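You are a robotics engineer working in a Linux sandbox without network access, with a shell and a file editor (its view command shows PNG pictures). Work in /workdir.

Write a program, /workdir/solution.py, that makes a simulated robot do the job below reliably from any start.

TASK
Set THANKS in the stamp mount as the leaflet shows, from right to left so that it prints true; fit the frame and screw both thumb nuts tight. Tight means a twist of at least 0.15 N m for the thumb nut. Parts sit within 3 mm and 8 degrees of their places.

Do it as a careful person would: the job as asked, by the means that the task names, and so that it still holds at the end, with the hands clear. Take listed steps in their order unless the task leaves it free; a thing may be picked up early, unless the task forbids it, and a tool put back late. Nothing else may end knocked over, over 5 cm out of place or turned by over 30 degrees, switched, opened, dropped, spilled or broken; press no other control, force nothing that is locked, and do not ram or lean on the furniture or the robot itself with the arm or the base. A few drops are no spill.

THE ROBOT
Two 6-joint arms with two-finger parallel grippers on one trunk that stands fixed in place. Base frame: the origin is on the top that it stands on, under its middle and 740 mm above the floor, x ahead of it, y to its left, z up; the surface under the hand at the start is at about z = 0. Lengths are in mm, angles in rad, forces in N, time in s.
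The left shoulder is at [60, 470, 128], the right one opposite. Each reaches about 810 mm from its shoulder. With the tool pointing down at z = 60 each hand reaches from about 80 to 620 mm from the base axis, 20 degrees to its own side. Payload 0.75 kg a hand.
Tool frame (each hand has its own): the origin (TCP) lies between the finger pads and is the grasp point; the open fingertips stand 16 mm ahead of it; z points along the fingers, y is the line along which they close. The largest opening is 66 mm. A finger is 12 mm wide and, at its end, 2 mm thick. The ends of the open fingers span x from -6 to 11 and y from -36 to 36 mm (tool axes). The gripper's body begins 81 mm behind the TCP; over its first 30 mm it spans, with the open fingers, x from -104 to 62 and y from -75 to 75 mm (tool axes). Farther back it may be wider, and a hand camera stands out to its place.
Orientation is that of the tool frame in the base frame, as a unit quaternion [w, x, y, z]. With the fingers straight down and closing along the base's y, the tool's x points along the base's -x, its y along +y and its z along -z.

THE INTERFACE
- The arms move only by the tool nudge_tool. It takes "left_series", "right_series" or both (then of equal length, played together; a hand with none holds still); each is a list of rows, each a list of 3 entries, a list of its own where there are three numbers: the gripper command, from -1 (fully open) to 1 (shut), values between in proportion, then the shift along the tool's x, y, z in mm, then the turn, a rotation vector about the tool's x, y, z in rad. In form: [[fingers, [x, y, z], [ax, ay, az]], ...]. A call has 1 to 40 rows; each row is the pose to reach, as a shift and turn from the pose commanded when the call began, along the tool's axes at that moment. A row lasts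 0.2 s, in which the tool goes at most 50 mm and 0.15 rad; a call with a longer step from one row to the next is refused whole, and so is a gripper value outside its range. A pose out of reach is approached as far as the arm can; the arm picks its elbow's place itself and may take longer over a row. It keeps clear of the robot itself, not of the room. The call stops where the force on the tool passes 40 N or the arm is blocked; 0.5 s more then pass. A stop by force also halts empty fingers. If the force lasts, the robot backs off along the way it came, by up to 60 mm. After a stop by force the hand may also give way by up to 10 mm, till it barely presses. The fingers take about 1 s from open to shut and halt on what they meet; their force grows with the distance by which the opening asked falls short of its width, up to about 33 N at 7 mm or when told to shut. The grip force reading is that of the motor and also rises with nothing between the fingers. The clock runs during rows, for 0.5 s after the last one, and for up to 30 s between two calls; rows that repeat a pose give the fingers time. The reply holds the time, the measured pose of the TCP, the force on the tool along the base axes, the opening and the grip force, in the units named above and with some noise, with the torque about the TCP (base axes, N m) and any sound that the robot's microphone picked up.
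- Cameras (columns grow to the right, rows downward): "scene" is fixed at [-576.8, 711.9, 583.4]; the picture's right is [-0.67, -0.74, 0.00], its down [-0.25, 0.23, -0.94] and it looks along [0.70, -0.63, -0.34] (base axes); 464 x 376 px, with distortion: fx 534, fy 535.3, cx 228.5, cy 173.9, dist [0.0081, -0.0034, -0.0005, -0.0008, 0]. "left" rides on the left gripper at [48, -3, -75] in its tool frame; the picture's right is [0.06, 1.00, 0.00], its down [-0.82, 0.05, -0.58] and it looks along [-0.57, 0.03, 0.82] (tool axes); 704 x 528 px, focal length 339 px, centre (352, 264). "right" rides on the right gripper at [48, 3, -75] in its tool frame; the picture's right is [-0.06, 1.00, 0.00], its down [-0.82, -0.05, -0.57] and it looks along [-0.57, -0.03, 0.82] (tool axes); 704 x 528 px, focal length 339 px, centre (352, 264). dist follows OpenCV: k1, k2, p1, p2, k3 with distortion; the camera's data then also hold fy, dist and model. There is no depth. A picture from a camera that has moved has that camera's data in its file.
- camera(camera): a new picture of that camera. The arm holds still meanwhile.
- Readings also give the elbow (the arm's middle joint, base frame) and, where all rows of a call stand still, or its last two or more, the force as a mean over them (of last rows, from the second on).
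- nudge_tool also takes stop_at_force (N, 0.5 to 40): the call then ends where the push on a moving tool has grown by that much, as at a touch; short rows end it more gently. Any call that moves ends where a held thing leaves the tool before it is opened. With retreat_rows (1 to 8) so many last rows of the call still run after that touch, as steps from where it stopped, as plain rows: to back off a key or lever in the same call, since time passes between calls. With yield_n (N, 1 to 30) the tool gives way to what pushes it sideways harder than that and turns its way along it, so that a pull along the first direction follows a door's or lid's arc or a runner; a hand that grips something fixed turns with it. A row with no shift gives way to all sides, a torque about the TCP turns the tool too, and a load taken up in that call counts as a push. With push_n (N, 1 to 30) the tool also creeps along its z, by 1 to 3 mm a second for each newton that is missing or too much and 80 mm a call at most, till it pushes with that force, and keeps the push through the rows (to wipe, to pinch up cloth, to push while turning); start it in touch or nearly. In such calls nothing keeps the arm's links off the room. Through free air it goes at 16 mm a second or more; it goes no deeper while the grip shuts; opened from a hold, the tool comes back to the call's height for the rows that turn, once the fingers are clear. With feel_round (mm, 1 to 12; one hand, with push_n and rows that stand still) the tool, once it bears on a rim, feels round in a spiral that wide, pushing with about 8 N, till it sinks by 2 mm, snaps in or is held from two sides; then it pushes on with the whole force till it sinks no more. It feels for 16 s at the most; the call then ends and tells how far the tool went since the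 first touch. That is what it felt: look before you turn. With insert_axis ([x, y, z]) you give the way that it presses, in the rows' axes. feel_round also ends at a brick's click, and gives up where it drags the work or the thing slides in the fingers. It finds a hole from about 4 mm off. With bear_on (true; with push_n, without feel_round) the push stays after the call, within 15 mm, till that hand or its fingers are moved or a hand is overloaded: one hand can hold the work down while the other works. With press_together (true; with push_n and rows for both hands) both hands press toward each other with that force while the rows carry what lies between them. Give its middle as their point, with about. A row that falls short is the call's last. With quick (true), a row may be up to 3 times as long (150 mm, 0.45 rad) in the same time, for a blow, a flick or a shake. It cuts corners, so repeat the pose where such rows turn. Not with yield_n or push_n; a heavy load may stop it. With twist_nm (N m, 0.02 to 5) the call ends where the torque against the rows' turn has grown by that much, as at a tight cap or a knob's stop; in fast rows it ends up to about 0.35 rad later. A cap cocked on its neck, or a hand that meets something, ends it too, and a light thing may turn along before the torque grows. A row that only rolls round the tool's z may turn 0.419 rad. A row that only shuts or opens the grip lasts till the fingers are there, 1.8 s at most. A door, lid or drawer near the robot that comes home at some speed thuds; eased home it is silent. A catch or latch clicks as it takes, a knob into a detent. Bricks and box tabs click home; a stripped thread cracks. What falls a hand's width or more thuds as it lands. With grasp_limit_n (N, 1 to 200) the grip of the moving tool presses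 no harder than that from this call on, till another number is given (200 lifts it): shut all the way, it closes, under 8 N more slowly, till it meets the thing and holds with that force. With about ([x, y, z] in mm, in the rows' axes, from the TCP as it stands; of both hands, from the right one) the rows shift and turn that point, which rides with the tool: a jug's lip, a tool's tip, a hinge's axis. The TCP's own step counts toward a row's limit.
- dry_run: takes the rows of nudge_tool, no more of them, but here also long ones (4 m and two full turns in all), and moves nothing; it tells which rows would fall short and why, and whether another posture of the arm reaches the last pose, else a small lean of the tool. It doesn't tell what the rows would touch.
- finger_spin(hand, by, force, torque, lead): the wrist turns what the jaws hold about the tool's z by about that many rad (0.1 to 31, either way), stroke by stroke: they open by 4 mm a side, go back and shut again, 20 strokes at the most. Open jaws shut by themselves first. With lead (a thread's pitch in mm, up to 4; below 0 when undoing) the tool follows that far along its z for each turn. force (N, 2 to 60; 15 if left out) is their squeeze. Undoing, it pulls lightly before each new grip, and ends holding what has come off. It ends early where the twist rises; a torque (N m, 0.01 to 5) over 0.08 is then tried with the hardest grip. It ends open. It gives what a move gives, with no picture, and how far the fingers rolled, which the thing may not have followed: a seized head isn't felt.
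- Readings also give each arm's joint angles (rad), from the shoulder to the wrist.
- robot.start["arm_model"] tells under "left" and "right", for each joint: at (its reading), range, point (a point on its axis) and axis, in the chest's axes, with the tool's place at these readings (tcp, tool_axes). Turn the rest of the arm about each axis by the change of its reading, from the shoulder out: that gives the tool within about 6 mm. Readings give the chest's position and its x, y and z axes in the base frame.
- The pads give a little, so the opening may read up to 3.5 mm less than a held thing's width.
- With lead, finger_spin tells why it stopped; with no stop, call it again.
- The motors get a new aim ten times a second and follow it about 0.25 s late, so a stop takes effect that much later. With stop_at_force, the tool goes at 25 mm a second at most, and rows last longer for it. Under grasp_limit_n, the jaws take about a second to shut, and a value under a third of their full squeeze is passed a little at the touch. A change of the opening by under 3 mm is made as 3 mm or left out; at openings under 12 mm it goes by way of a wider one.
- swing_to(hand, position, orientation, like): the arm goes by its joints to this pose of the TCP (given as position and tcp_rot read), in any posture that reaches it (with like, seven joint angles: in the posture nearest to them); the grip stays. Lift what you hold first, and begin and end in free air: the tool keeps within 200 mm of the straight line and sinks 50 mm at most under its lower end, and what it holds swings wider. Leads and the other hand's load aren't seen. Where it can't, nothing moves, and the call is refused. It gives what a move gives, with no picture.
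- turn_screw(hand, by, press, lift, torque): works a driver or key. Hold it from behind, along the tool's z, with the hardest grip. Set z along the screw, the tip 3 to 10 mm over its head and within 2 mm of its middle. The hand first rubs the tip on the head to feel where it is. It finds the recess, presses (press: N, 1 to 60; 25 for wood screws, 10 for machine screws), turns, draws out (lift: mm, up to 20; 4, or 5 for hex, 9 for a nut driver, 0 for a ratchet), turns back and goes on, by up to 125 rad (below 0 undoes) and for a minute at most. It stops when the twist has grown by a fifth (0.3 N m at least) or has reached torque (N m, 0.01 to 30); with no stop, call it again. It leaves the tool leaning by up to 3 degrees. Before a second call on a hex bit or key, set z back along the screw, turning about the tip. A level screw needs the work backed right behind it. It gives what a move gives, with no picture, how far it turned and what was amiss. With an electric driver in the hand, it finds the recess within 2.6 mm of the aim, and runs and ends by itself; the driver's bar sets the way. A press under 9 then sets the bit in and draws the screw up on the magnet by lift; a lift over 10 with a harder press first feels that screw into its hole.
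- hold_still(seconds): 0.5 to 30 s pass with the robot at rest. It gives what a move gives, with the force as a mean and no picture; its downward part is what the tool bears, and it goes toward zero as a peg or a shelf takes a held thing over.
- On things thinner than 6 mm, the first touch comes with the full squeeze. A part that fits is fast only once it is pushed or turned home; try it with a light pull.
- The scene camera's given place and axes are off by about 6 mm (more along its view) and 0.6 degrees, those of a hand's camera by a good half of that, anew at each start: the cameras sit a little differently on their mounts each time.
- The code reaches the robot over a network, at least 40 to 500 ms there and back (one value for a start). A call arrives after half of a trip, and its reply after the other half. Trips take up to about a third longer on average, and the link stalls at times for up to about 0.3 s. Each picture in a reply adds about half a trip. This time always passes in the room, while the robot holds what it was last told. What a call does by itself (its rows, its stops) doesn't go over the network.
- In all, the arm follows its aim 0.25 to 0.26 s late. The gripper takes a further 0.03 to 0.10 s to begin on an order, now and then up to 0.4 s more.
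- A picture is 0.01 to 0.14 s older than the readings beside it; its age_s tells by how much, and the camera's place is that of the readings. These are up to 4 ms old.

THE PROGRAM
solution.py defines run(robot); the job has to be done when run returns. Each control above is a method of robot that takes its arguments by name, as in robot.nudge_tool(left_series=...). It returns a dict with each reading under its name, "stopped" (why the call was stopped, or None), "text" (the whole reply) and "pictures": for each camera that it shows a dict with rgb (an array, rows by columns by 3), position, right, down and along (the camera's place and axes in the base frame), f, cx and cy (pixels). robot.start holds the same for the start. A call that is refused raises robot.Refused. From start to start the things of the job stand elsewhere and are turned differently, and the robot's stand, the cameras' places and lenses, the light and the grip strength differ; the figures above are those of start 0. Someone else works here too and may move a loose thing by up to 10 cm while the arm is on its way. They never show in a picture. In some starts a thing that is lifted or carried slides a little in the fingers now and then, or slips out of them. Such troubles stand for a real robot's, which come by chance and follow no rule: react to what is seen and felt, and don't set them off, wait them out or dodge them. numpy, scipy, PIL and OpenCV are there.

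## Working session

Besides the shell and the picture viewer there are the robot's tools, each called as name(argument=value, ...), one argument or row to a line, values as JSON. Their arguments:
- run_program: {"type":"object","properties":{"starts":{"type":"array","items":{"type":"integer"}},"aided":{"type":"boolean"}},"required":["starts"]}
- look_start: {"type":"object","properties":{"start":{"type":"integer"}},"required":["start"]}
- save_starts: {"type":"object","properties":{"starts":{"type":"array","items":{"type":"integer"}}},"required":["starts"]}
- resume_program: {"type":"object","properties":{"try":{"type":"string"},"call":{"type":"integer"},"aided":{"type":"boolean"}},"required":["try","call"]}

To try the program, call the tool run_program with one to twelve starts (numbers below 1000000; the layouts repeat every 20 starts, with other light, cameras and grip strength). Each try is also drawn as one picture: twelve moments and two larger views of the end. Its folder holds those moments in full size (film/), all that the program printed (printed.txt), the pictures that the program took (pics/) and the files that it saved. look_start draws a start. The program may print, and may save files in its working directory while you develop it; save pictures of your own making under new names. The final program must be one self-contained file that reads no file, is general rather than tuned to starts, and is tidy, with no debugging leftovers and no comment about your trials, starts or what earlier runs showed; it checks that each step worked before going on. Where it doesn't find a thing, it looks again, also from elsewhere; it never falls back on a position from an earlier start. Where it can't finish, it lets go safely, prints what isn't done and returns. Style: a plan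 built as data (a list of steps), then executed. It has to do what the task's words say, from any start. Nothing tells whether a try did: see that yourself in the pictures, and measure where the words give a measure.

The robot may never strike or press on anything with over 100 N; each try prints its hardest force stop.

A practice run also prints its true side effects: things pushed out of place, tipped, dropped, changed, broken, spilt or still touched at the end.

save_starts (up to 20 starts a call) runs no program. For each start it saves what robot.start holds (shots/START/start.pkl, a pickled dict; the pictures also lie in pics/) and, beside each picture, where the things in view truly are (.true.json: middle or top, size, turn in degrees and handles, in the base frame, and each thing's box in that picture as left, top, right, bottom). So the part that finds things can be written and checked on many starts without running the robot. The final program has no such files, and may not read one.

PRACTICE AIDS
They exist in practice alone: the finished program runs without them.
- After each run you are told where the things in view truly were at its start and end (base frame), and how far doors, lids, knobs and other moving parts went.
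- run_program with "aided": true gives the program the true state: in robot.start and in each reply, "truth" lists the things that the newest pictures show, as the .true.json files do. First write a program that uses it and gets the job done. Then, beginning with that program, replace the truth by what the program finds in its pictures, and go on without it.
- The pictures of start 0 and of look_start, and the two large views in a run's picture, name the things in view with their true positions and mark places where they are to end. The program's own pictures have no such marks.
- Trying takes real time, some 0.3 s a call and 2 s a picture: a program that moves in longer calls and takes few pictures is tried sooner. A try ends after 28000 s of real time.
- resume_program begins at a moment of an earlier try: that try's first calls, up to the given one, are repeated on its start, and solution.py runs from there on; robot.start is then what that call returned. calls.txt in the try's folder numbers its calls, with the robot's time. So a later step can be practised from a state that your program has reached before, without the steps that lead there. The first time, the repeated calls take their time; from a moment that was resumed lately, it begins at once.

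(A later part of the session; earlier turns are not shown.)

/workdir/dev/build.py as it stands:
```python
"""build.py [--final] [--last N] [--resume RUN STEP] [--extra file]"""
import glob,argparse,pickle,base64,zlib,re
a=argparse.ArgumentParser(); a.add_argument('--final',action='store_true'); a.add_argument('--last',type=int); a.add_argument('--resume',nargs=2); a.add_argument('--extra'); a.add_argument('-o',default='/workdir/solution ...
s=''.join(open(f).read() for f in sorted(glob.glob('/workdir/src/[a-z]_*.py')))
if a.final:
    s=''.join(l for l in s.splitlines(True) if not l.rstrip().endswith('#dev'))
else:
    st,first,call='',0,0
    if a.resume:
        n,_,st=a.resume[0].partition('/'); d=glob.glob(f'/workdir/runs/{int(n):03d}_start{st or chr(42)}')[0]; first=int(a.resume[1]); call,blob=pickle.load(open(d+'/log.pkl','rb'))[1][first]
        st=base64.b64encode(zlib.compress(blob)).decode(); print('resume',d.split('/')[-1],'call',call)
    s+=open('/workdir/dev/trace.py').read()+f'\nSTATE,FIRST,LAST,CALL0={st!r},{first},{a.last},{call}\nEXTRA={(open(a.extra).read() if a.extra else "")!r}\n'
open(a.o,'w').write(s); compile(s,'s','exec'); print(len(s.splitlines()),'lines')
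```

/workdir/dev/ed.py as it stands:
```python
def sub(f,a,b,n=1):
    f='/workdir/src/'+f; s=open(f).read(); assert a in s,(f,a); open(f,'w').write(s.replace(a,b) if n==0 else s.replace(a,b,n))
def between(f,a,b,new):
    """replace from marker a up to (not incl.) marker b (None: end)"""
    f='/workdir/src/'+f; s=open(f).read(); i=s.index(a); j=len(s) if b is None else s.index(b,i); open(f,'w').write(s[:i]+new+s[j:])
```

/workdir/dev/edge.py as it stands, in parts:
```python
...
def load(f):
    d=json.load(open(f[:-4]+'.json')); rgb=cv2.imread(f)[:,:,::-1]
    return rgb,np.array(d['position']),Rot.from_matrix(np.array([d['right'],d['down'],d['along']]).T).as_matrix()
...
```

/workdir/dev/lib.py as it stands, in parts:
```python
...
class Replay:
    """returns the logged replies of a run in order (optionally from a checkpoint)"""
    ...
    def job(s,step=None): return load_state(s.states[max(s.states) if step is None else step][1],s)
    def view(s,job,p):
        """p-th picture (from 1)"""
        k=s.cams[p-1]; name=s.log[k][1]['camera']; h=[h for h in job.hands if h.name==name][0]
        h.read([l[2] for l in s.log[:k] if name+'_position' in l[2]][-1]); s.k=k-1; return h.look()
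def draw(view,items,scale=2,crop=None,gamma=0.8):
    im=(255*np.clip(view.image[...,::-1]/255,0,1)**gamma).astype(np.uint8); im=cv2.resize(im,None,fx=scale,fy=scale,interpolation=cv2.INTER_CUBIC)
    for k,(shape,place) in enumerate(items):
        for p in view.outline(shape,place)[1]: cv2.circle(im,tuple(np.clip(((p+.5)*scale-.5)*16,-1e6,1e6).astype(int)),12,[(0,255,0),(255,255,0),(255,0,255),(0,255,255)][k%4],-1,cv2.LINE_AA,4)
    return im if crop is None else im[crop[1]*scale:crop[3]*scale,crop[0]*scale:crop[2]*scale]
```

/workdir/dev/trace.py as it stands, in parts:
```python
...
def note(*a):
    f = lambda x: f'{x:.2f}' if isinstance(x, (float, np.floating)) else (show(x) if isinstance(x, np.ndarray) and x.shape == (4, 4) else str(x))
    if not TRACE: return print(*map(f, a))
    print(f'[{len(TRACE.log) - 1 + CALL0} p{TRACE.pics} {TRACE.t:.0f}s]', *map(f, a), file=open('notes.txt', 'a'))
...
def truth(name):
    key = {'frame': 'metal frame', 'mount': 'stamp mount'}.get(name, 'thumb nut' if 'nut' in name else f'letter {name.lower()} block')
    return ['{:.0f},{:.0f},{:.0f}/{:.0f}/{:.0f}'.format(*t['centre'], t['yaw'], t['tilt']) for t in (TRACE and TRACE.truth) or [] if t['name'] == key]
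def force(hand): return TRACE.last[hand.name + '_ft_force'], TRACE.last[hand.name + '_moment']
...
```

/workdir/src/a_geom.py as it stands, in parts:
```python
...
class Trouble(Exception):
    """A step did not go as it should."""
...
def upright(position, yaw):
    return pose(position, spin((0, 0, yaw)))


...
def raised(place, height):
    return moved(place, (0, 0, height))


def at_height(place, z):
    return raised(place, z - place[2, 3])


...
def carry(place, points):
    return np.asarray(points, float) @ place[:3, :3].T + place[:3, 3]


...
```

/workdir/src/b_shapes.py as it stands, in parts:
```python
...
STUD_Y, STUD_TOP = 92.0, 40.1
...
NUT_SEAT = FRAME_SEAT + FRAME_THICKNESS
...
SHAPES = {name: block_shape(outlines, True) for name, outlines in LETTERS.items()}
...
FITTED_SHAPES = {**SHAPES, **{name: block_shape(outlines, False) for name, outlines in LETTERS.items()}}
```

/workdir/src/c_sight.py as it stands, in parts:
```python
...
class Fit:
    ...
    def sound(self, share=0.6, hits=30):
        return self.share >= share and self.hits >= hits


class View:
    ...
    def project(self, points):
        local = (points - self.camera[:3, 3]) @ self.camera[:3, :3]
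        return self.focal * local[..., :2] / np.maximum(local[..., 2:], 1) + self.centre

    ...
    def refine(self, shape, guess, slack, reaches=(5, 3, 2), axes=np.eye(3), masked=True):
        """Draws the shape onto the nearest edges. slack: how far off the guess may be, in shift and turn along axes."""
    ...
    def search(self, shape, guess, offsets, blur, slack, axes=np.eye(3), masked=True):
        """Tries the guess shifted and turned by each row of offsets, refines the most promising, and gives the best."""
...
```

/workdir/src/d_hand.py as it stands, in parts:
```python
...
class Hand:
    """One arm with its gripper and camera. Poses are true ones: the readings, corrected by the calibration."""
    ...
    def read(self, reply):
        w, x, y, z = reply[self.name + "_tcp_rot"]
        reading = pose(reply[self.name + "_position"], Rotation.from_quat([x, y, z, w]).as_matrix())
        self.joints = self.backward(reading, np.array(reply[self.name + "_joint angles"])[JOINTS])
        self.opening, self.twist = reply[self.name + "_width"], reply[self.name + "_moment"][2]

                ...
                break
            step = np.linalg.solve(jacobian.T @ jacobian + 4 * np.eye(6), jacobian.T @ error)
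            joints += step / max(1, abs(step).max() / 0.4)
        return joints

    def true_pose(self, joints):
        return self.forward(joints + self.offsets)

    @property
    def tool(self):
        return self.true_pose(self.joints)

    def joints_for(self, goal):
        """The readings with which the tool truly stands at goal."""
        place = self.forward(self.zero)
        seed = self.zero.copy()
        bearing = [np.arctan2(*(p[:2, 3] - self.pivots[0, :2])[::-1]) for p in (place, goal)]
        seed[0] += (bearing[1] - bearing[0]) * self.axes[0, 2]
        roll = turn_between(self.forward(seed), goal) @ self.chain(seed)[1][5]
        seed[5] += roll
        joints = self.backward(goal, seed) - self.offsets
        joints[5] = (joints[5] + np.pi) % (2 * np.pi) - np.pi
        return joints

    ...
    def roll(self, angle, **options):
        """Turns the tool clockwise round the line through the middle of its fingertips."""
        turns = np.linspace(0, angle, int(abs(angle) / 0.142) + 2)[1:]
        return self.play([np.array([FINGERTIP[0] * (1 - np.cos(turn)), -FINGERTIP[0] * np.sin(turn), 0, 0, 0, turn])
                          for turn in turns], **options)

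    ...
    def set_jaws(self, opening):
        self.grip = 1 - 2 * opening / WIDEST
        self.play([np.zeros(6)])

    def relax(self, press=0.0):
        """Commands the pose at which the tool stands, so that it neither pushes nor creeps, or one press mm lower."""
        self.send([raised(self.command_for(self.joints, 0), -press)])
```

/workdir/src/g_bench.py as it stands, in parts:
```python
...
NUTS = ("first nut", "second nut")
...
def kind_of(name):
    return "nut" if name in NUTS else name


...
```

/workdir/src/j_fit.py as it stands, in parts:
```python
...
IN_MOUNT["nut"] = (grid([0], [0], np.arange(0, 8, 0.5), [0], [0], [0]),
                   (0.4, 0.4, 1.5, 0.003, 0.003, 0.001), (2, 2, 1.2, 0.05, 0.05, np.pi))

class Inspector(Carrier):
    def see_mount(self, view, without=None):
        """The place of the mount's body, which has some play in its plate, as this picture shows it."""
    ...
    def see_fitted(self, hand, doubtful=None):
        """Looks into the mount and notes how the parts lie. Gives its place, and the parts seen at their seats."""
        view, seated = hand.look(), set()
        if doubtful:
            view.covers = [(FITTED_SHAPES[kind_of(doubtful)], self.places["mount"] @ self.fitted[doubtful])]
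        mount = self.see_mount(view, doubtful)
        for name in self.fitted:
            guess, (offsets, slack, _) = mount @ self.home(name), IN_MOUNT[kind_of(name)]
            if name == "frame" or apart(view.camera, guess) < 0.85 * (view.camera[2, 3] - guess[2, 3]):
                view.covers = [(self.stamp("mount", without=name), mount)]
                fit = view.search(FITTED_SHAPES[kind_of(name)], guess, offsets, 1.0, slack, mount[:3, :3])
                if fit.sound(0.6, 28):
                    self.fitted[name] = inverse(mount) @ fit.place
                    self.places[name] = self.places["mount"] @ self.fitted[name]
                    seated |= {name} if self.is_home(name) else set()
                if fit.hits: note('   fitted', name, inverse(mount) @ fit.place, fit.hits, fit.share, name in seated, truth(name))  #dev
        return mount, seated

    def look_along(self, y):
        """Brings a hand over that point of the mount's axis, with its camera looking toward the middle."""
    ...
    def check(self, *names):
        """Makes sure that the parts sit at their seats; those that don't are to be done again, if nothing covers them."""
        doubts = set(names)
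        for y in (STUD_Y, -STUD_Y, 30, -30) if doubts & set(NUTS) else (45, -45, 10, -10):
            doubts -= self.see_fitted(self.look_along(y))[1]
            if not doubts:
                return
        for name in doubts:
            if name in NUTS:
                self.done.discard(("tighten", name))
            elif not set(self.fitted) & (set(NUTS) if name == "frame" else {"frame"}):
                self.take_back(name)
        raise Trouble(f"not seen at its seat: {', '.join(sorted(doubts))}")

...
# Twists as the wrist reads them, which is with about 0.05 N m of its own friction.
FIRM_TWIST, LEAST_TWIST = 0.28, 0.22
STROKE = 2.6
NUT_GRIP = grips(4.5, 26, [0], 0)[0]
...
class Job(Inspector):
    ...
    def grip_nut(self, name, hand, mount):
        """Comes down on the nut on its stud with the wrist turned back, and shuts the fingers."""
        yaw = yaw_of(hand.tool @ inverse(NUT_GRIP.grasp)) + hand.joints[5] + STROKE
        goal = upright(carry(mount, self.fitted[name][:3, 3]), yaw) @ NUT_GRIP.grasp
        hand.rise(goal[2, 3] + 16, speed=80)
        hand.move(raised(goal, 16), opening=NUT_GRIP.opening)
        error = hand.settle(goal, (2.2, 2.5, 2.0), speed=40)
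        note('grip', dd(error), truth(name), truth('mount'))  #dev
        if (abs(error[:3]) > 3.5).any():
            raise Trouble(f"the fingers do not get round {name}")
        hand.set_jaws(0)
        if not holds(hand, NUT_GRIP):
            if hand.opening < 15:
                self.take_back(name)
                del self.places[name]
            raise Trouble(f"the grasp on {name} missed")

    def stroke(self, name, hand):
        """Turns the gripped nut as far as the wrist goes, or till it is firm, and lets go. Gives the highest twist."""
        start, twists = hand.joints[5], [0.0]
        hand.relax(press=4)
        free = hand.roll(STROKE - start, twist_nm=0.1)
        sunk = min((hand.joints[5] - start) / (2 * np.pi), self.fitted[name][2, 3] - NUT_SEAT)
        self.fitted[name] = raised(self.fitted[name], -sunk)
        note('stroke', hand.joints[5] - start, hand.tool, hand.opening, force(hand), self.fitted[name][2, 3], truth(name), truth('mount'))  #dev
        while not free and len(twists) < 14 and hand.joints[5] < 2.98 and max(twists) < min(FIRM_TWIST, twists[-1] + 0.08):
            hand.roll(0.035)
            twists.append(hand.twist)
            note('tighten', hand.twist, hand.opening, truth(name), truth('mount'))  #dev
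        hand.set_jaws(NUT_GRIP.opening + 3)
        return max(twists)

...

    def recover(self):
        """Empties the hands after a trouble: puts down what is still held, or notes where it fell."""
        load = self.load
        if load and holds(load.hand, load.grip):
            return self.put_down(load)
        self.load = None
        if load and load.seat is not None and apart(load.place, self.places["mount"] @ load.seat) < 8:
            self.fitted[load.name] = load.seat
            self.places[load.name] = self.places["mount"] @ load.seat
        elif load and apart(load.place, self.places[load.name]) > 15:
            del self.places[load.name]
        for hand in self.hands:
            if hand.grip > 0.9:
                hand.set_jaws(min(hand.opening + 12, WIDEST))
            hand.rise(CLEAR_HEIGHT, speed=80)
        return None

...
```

```bash
cd /workdir; cat > /tmp/t.py <<'E'
import pickle,sys,numpy as np
log,_=pickle.load(open(f'runs/{sys.argv[1]}/log.pkl','rb'))
for a,b in zip(map(int,sys.argv[2::2]),map(int,sys.argv[3::2])):
  for k in range(a,b):
    m,kw,r=log[k]
    if m=='camera': continue
    s=kw.get('right_series') or [[0,0,0]]
    print(k,m[:5],len(s),s[-1][0] if m=='nudge_tool' else '',np.round(s[-1][1],1),np.round(s[-1][2],3),'q7',r['right_joint angles'][6],'w',r['right_width'],'M',r['right_moment'][2],[(t['yaw']) for t in r['truth'] if t['name'] in('thumb nut','stamp mount')],(r['stopped'] or '')[:18])
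  print()
print(log[482][2]['text'][:900])
E
python3 /tmp/t.py 020_start10 478 499 528 534
```

```text
478 nudge 2 -0.1212121212121211 [-0.  -0.   0.2] [-0.     0.    -0.045] q7 -2.59 w 37.0 M -0.04 [92.0, 112.0, -91.0] 
479 nudge 6 -0.1212121212121211 [-1.5  2.1 40.1] [-0.017 -0.04   0.004] q7 -2.594 w 37.0 M 0.01 [92.0, 112.0, -91.0] 
480 nudge 1 1.0 [0. 0. 0.] [0. 0. 0.] q7 -2.594 w 25.0 M -0.04 [92.0, 112.0, -90.0] 
481 nudge 1 1.0 [ 0.7 -1.8 -8.9] [ 0.008  0.025 -0.   ] q7 -2.594 w 25.0 M -0.02 [92.0, 112.0, -90.0] 
482 nudge 37 1.0 [1.8 3.  0. ] [0.    0.    5.195] q7 -2.553 w 24.5 M -0.17 [98.0, 112.0, -90.0] stopped in row 2 (
483 nudge 1 1.0 [ 0.  -0.1  0. ] [0.    0.    0.035] q7 -2.543 w 24.5 M 0.09 [99.0, 112.0, -90.0] 
484 nudge 1 1.0 [ 0.  -0.1  0. ] [0.    0.    0.035] q7 -2.515 w 24.5 M 0.13 [99.0, 112.0, -90.0] 
485 nudge 1 1.0 [ 0.  -0.1  0. ] [0.    0.    0.035] q7 -2.482 w 24.3 M 0.16 [98.0, 112.0, -90.0] 
486 nudge 1 1.0 [ 0.  -0.1  0. ] [0.    0.    0.035] q7 -2.449 w 24.3 M 0.19 [97.0, 112.0, -90.0] 
487 nudge 1 1.0 [ 0.  -0.1  0. ] [0.    0.    0.035] q7 -2.41 w 24.3 M 0.23 [95.0, 112.0, -90.0] 
488 nudge 1 1.0 [ 0.  -0.1  0. ] [0.    0.    0.035] q7 -2.381 w 24.3 M 0.29 [94.0, 112.0, -90.0] 
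489 nudge 1 -0.21212121212121215 [0. 0. 0.] [0. 0. 0.] q7 -2.365 w 40.3 M 0.03 [94.0, 112.0, -90.0] 
490 nudge 5 -0.21212121212121215 [  0.9  -0.1 -32. ] [ 0.018  0.014 -0.02 ] q7 -2.381 w 40.3 M -0.01 [94.0, 112.0, -90.0] 
491 swing 1  0 0 q7 -2.381 w 40.3 M -0.04 [94.0, 112.0, -90.0] 
492 nudge 5 -0.1212121212121211 [1.9 0.9 4.9] [-0.006 -0.01  -0.222] q7 -2.602 w 37.4 M -0.03 [94.0, 112.0, -90.0] 
493 nudge 5 -0.1212121212121211 [-2.4 -1.8 20.6] [-0.001 -0.008 -0.   ] q7 -2.602 w 37.4 M 0.03 [94.0, 112.0, -90.0] 
494 nudge 1 1.0 [0. 0. 0.] [0. 0. 0.] q7 -2.602 w 25.0 M 0.02 [94.0, 112.0, -90.0] 
495 nudge 1 1.0 [  2.2  -0.3 -10.2] [0.009 0.021 0.002] q7 -2.602 w 25.0 M 0.0 [94.0, 112.0, -90.0] 
496 nudge 37 1.0 [1.8 3.  0. ] [0.    0.    5.201] q7 -2.562 w 24.5 M -0.18 [99.0, 112.0, -90.0] stopped in row 2 (
497 nudge 1 1.0 [ 0.  -0.1  0. ] [0.    0.    0.035] q7 -2.548 w 24.5 M 0.08 [99.0, 112.0, -90.0] 
498 nudge 1 1.0 [ 0.  -0.1  0. ] [0.    0.    0.035] q7 -2.52 w 24.5 M 0.18 [99.0, 112.0, -90.0] 

528 nudge 3 -0.1212121212121211 [-0.1  0.   0.7] [-0.     0.    -0.131] q7 -2.594 w 37.0 M 0.0 [89.0, 112.0, -91.0] 
529 nudge 6 -0.1212121212121211 [-1.5  2.1 40. ] [-0.017 -0.04   0.004] q7 -2.594 w 37.0 M -0.09 [89.0, 112.0, -91.0] 
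530 nudge 1 1.0 [0. 0. 0.] [0. 0. 0.] q7 -2.595 w 25.0 M -0.01 [89.0, 112.0, -90.0] 
531 nudge 1 1.0 [  1.8  -1.8 -10.1] [0.009 0.027 0.   ] q7 -2.595 w 25.0 M -0.02 [89.0, 112.0, -90.0] 
532 nudge 37 1.0 [1.8 3.  0. ] [0.    0.    5.196] q7 -2.541 w 25.0 M -0.23 [93.0, 112.0, -90.0] stopped in row 2 (
533 nudge 1 1.0 [ 0.  -0.1  0. ] [0.    0.    0.035] q7 -2.539 w 25.0 M 0.17 [93.0, 112.0, -90.0] 

time_s: 1178.2
left_position: [268.1, 332.4, 251.2]
left_tcp_rot: [0.014, -0.025, 1.0, 0.011]
left_ft_force: [0.6, -0.4, 1.4]
left_moment: [-0.03, -0.04, 0.01]
left_width: 65.9
left_grasp_force: 0.0
left_joint angles: [0.611, -0.365, 0.0, 1.866, -0.033, 1.634, 0.656]
left_elbow: [18.0, 499.9, 429.1]
right_position: [335.1, 14.2, 51.8]
right_tcp_rot: [0.021, 0.971, 0.237, 0.001]
right_ft_force: [3.8, 8.0, 4.6]
right_moment: [0.32, 0.0, -0.17]
right_width: 24.5
right_grasp_force: 25.9
right_joint angles: [1.065, 0.85, 0.0, 0.822, -0.03, 1.501, -2.553]
right_elbow: [188.1, -239.1, 282.0]
right joints allow a turn about the tool's z of: [5.585, -0.349]
chest position: [-0.0, -0.2, 128.0]
chest axes: [[1.0, 0.0, 0.0001], [0.0, 1.0, 0.0], [-0.0001, 0.0, 1.0]]
stopped in row 2 (right hand): the torque grew by the amount asked; the commanded pose is now the measured one
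```

```bash
cd /workdir; cat > /tmp/t.py <<'E'
exec(open('/workdir/dev/lib.py').read())
ims=[]
for run,p,y,st in (('20/10',62,92,14),('20/10',63,-92,14),('20/2',62,92,14),('20/2',63,-92,14)):
    R=Replay(run); job=R.job(st); v=R.view(job,p); m=job.see_mount(v); P=m@upright((0,y,NUT_SEAT),0); c=v.project(P[:3,3]).astype(int)
    crop=(c[0]-55,c[1]-50,c[0]+55,c[1]+60)
    ims.append(np.vstack([draw(v,[],3,crop),draw(v,[(SHAPES['nut'],P)],3,crop)]))
cv2.imwrite('/tmp/v.png',np.hstack(ims))
E
python3 /tmp/t.py
```

```text
mount (-2.4 0.2 -0.3 | 0.4 0.0 -0.5) 647 0.75
mount (-0.2 0.4 -0.5 | -0.3 -0.5 -0.5) 681 0.80
mount (0.6 -0.4 0.2 | 0.1 0.1 -0.1) 639 0.75
mount (0.6 -0.4 -0.2 | -0.4 -0.0 -0.1) 723 0.85
```

View /tmp/v.png

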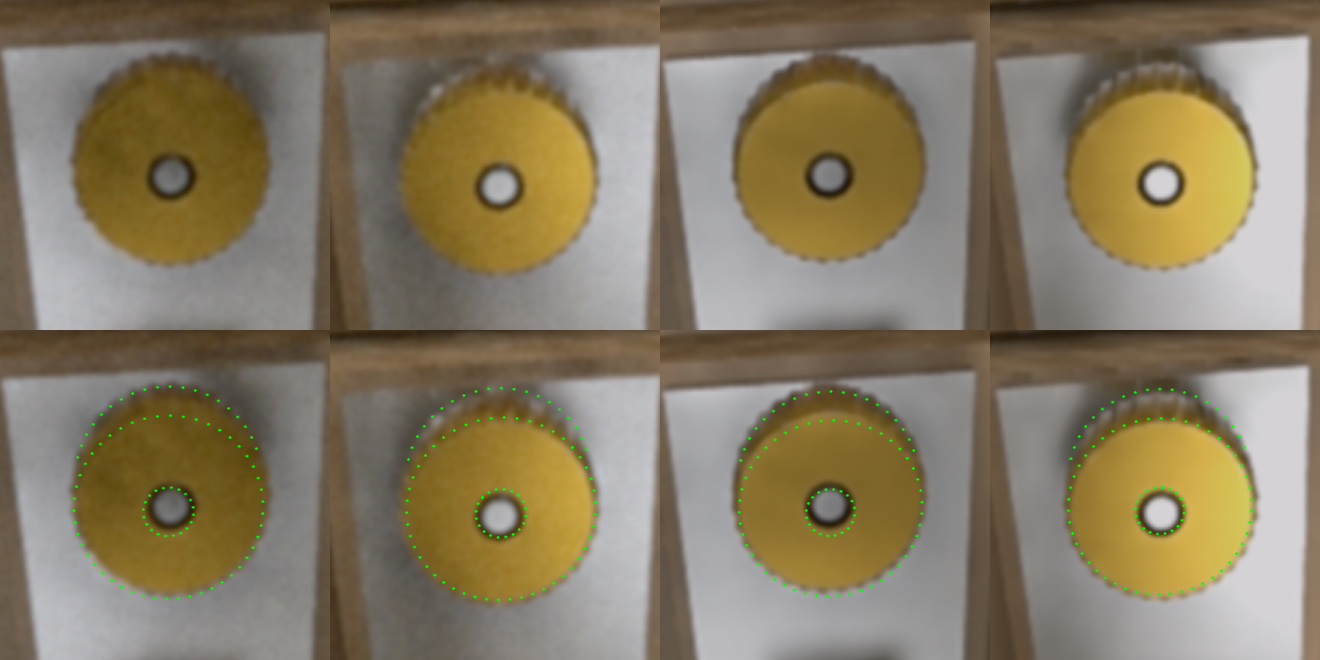

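```bash
cd /workdir; python3 - <<'E'
exec(open('dev/ed.py').read())
sub('d_hand.py','''    def joints_for(self, goal):''','''    @property
    def wound(self):
        """How far the wrist is turned from its middle, clockwise as seen from behind the tool."""
        return self.joints[5] * np.sign(self.axes[5] @ self.rest[:3, 2])

    def joints_for(self, goal):''')
sub('j_fit.py','hand.joints[5] + STROKE','hand.wound + STROKE')
sub('j_fit.py','''        goal = upright(carry(mount, self.fitted[name][:3, 3]), yaw) @ NUT_GRIP.grasp
''','''        self.fitted[name] = at_height(self.fitted[name], max(self.fitted[name][2, 3], NUT_SEAT))
        goal = upright(carry(mount, self.fitted[name][:3, 3]), yaw) @ NUT_GRIP.grasp
''')
between('j_fit.py','    def stroke(','    def recover(','''    def stroke(self, name, hand, gently=False):
        """Turns the gripped nut as far as the wrist goes, or till it is firm, and lets go. Gives the highest twist."""
        start, readings, twists = hand.wound, [0.0], [0.0]
        hand.relax(press=4)
        free = not gently and hand.roll(STROKE - start, twist_nm=0.1)
        self.fitted[name] = raised(self.fitted[name], (start - hand.wound) / (2 * np.pi))
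        note('stroke', hand.wound - start, hand.tool, hand.opening, force(hand), self.fitted[name][2, 3], truth(name), truth('mount'))  #dev
        while not free and len(twists) < 17 and hand.wound < 2.98 and max(twists) < min(FIRM_TWIST, twists[-1] + 0.1):
            hand.roll(0.035)
            readings.append(hand.twist)
            twists.append(np.mean(readings[-2:]))
            note('tighten', hand.twist, hand.opening, truth(name), truth('mount'))  #dev
        hand.set_jaws(NUT_GRIP.opening + 3)
        return max(twists)

    def tighten(self, name):
        """Turns the nut down till two grips running find it firm, and sees that it bears on the frame."""
        hand = self.look_along(self.fitted[name][1, 3])
        mount, _ = self.see_fitted(hand, name)
        twists = [0.0, 0.0]
        while min(twists[-2:]) < LEAST_TWIST:
            if len(twists) > 18:
                raise Trouble(f"{name} does not come tight")
            self.grip_nut(name, hand, mount)
            twists.append(self.stroke(name, hand, gently=twists[-1] >= LEAST_TWIST))
        self.check(name)
        print(f"The {name} is tight: the wrist read {twists[-2]:.2f} and {twists[-1]:.2f} N m.")

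''')
sub('j_fit.py','FIRM_TWIST, LEAST_TWIST = 0.28, 0.22','FIRM_TWIST, LEAST_TWIST = 0.3, 0.23')
sub('j_fit.py','(2, 2, 1.2, 0.05, 0.05, np.pi)','(2, 2, 2.2, 0.05, 0.05, np.pi)')
sub('j_fit.py','''                fit = view.search(FITTED_SHAPES[kind_of(name)], guess, offsets, 1.0, slack, mount[:3, :3])
                if fit.sound(0.6, 28):
''','''                shape = FITTED_SHAPES[kind_of(name)]
                fit = view.refine(shape, guess, slack, (3, 2, 2), mount[:3, :3])
                if not fit.sound(0.85, 28):
                    fit = view.search(shape, guess, offsets, 1.0, slack, mount[:3, :3])
                if fit.sound(0.4 if name in NUTS else 0.6, 28):
''')
sub('j_fit.py','''        for y in (STUD_Y, -STUD_Y, 30, -30) if doubts & set(NUTS) else (45, -45, 10, -10):
''','''        ends = [1.35 * self.fitted[name][1, 3] for name in names if name in NUTS]
        for y in (*ends, *((45, -45, 10, -10) if doubts - set(NUTS) else np.multiply(ends, 0.8))):
''')
E
cat > /tmp/t.py <<'E'
exec(open('/workdir/dev/lib.py').read())
R=Replay('20/10'); job=R.job(14)
for h in job.hands: print(h.name, h.axes[5]@h.rest[:3,2], h.limits[5])
E
python3 /tmp/t.py; grep -v "fitted [THANKS] " runs/020_start10/notes.txt | awk '/STEP 6 /{f=1} /STEP 7 /{f=0} f' | cut -c1-200
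```

```text
left -0.9999996800180492 [-3.05  3.05]
right 0.9999996798930633 [-3.05  3.05]
[168 p38 326s] ==== STEP 6 fit S
[168 p38 326s] approach S left 5.35 <617.8 80.5 23.8 y100.0 t12.0,-34.4> relay
[173 p39 341s] spot S <619.4 70.1 -0.9 y11.3 t0.2,0.3> 131 0.80 ['615,65,14/11/0']
[175 p39 345s] settle off (-2.2 0.3 1.0 | -0.3 -0.4 0.1)
[178 p39 350s] take S (-0.1 -0.5 -0.5 | 0.0 -0.3 0.3) 18.10 25.60
[178 p39 350s] relay <168.0 56.0 0.0 y0.0 t0.0,0.0>
[182 p40 359s] held S (-0.4 -0.7 3.1 | -1.1 -1.8 -0.2) 81 0.74 <166.7 55.1 34.9 y-0.0 t-1.8,0.8> ['163,58,48/1/6'] 18.10
[184 p40 364s]   lower (0.5 1.5 3.6 | 0.1 -0.0 0.0) [-0.7, 3.9, 4.5] ['165,60,15/1/5']
[185 p40 366s]   lower (1.0 -0.2 3.2 | -0.4 -0.1 0.1) [0.1, 4.8, 7.4] ['165,59,15/1/4']
[186 p40 367s]   lower (1.1 -0.6 3.2 | -0.5 -0.1 0.1) [-1.3, 4.0, 7.6] ['165,58,15/1/4']
[188 p40 372s] approach S right 0.00 <172.5 55.7 27.5 y0.1 t0.1,-0.5> direct
[192 p41 382s] spot S <170.9 58.8 0.7 y1.1 t0.5,0.2> 151 0.90 ['166,58,14/1/0']
[195 p41 388s] take S (-0.1 0.1 -0.7 | 0.2 0.0 0.1) 21.00 25.90
[199 p42 395s] held S (-0.5 0.2 1.0 | 0.3 0.7 -0.0) 93 0.82 <341.2 -18.3 56.7 y-89.7 t-0.2,-1.0> ['336,-20,71/-91/1'] 21.00
[199 p42 395s] mount (-3.0 -1.8 -0.2 | 0.3 0.0 -0.0) 320 0.80
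[202 p43 400s] held S (0.1 -0.1 -0.1 | -0.4 -0.1 -0.3) 91 0.79 <338.2 -23.1 28.5 y-90.0 t0.6,-0.4> ['333,-25,43/-90/0'] 21.00
[202 p43 400s] mount (-2.6 -2.3 -0.7 | 0.4 0.1 -0.0) 347 0.78
[203 p43 404s]   lower (-0.1 0.7 6.3 | 0.1 0.1 0.1) [9.3, 17.3, 0.0] ['334,-25,41/-90/1']
[204 p43 405s]   lower (-0.3 0.8 0.8 | 0.1 0.1 0.0) [-5.8, -8.0, -0.4] ['334,-25,35/-90/1']
[205 p43 407s]   lower (-0.5 0.7 -1.4 | 0.1 0.1 0.0) [1.1, 2.6, 3.6] ['334,-25,33/-90/1']
[206 p43 409s] slid (-0.2 0.4 2.0 | 0.2 0.5 0.2) ([9.7, 19.2, -1.7], [-0.2, 0.09, 0.0]) ['334,-26,34/-90/1']
[210 p44 414s] mount (-3.1 -2.2 -0.7 | 0.3 0.3 -0.1) 428 0.84
```

```bash
cd /workdir; python3 dev/build.py
```

```text
1608 lines
```

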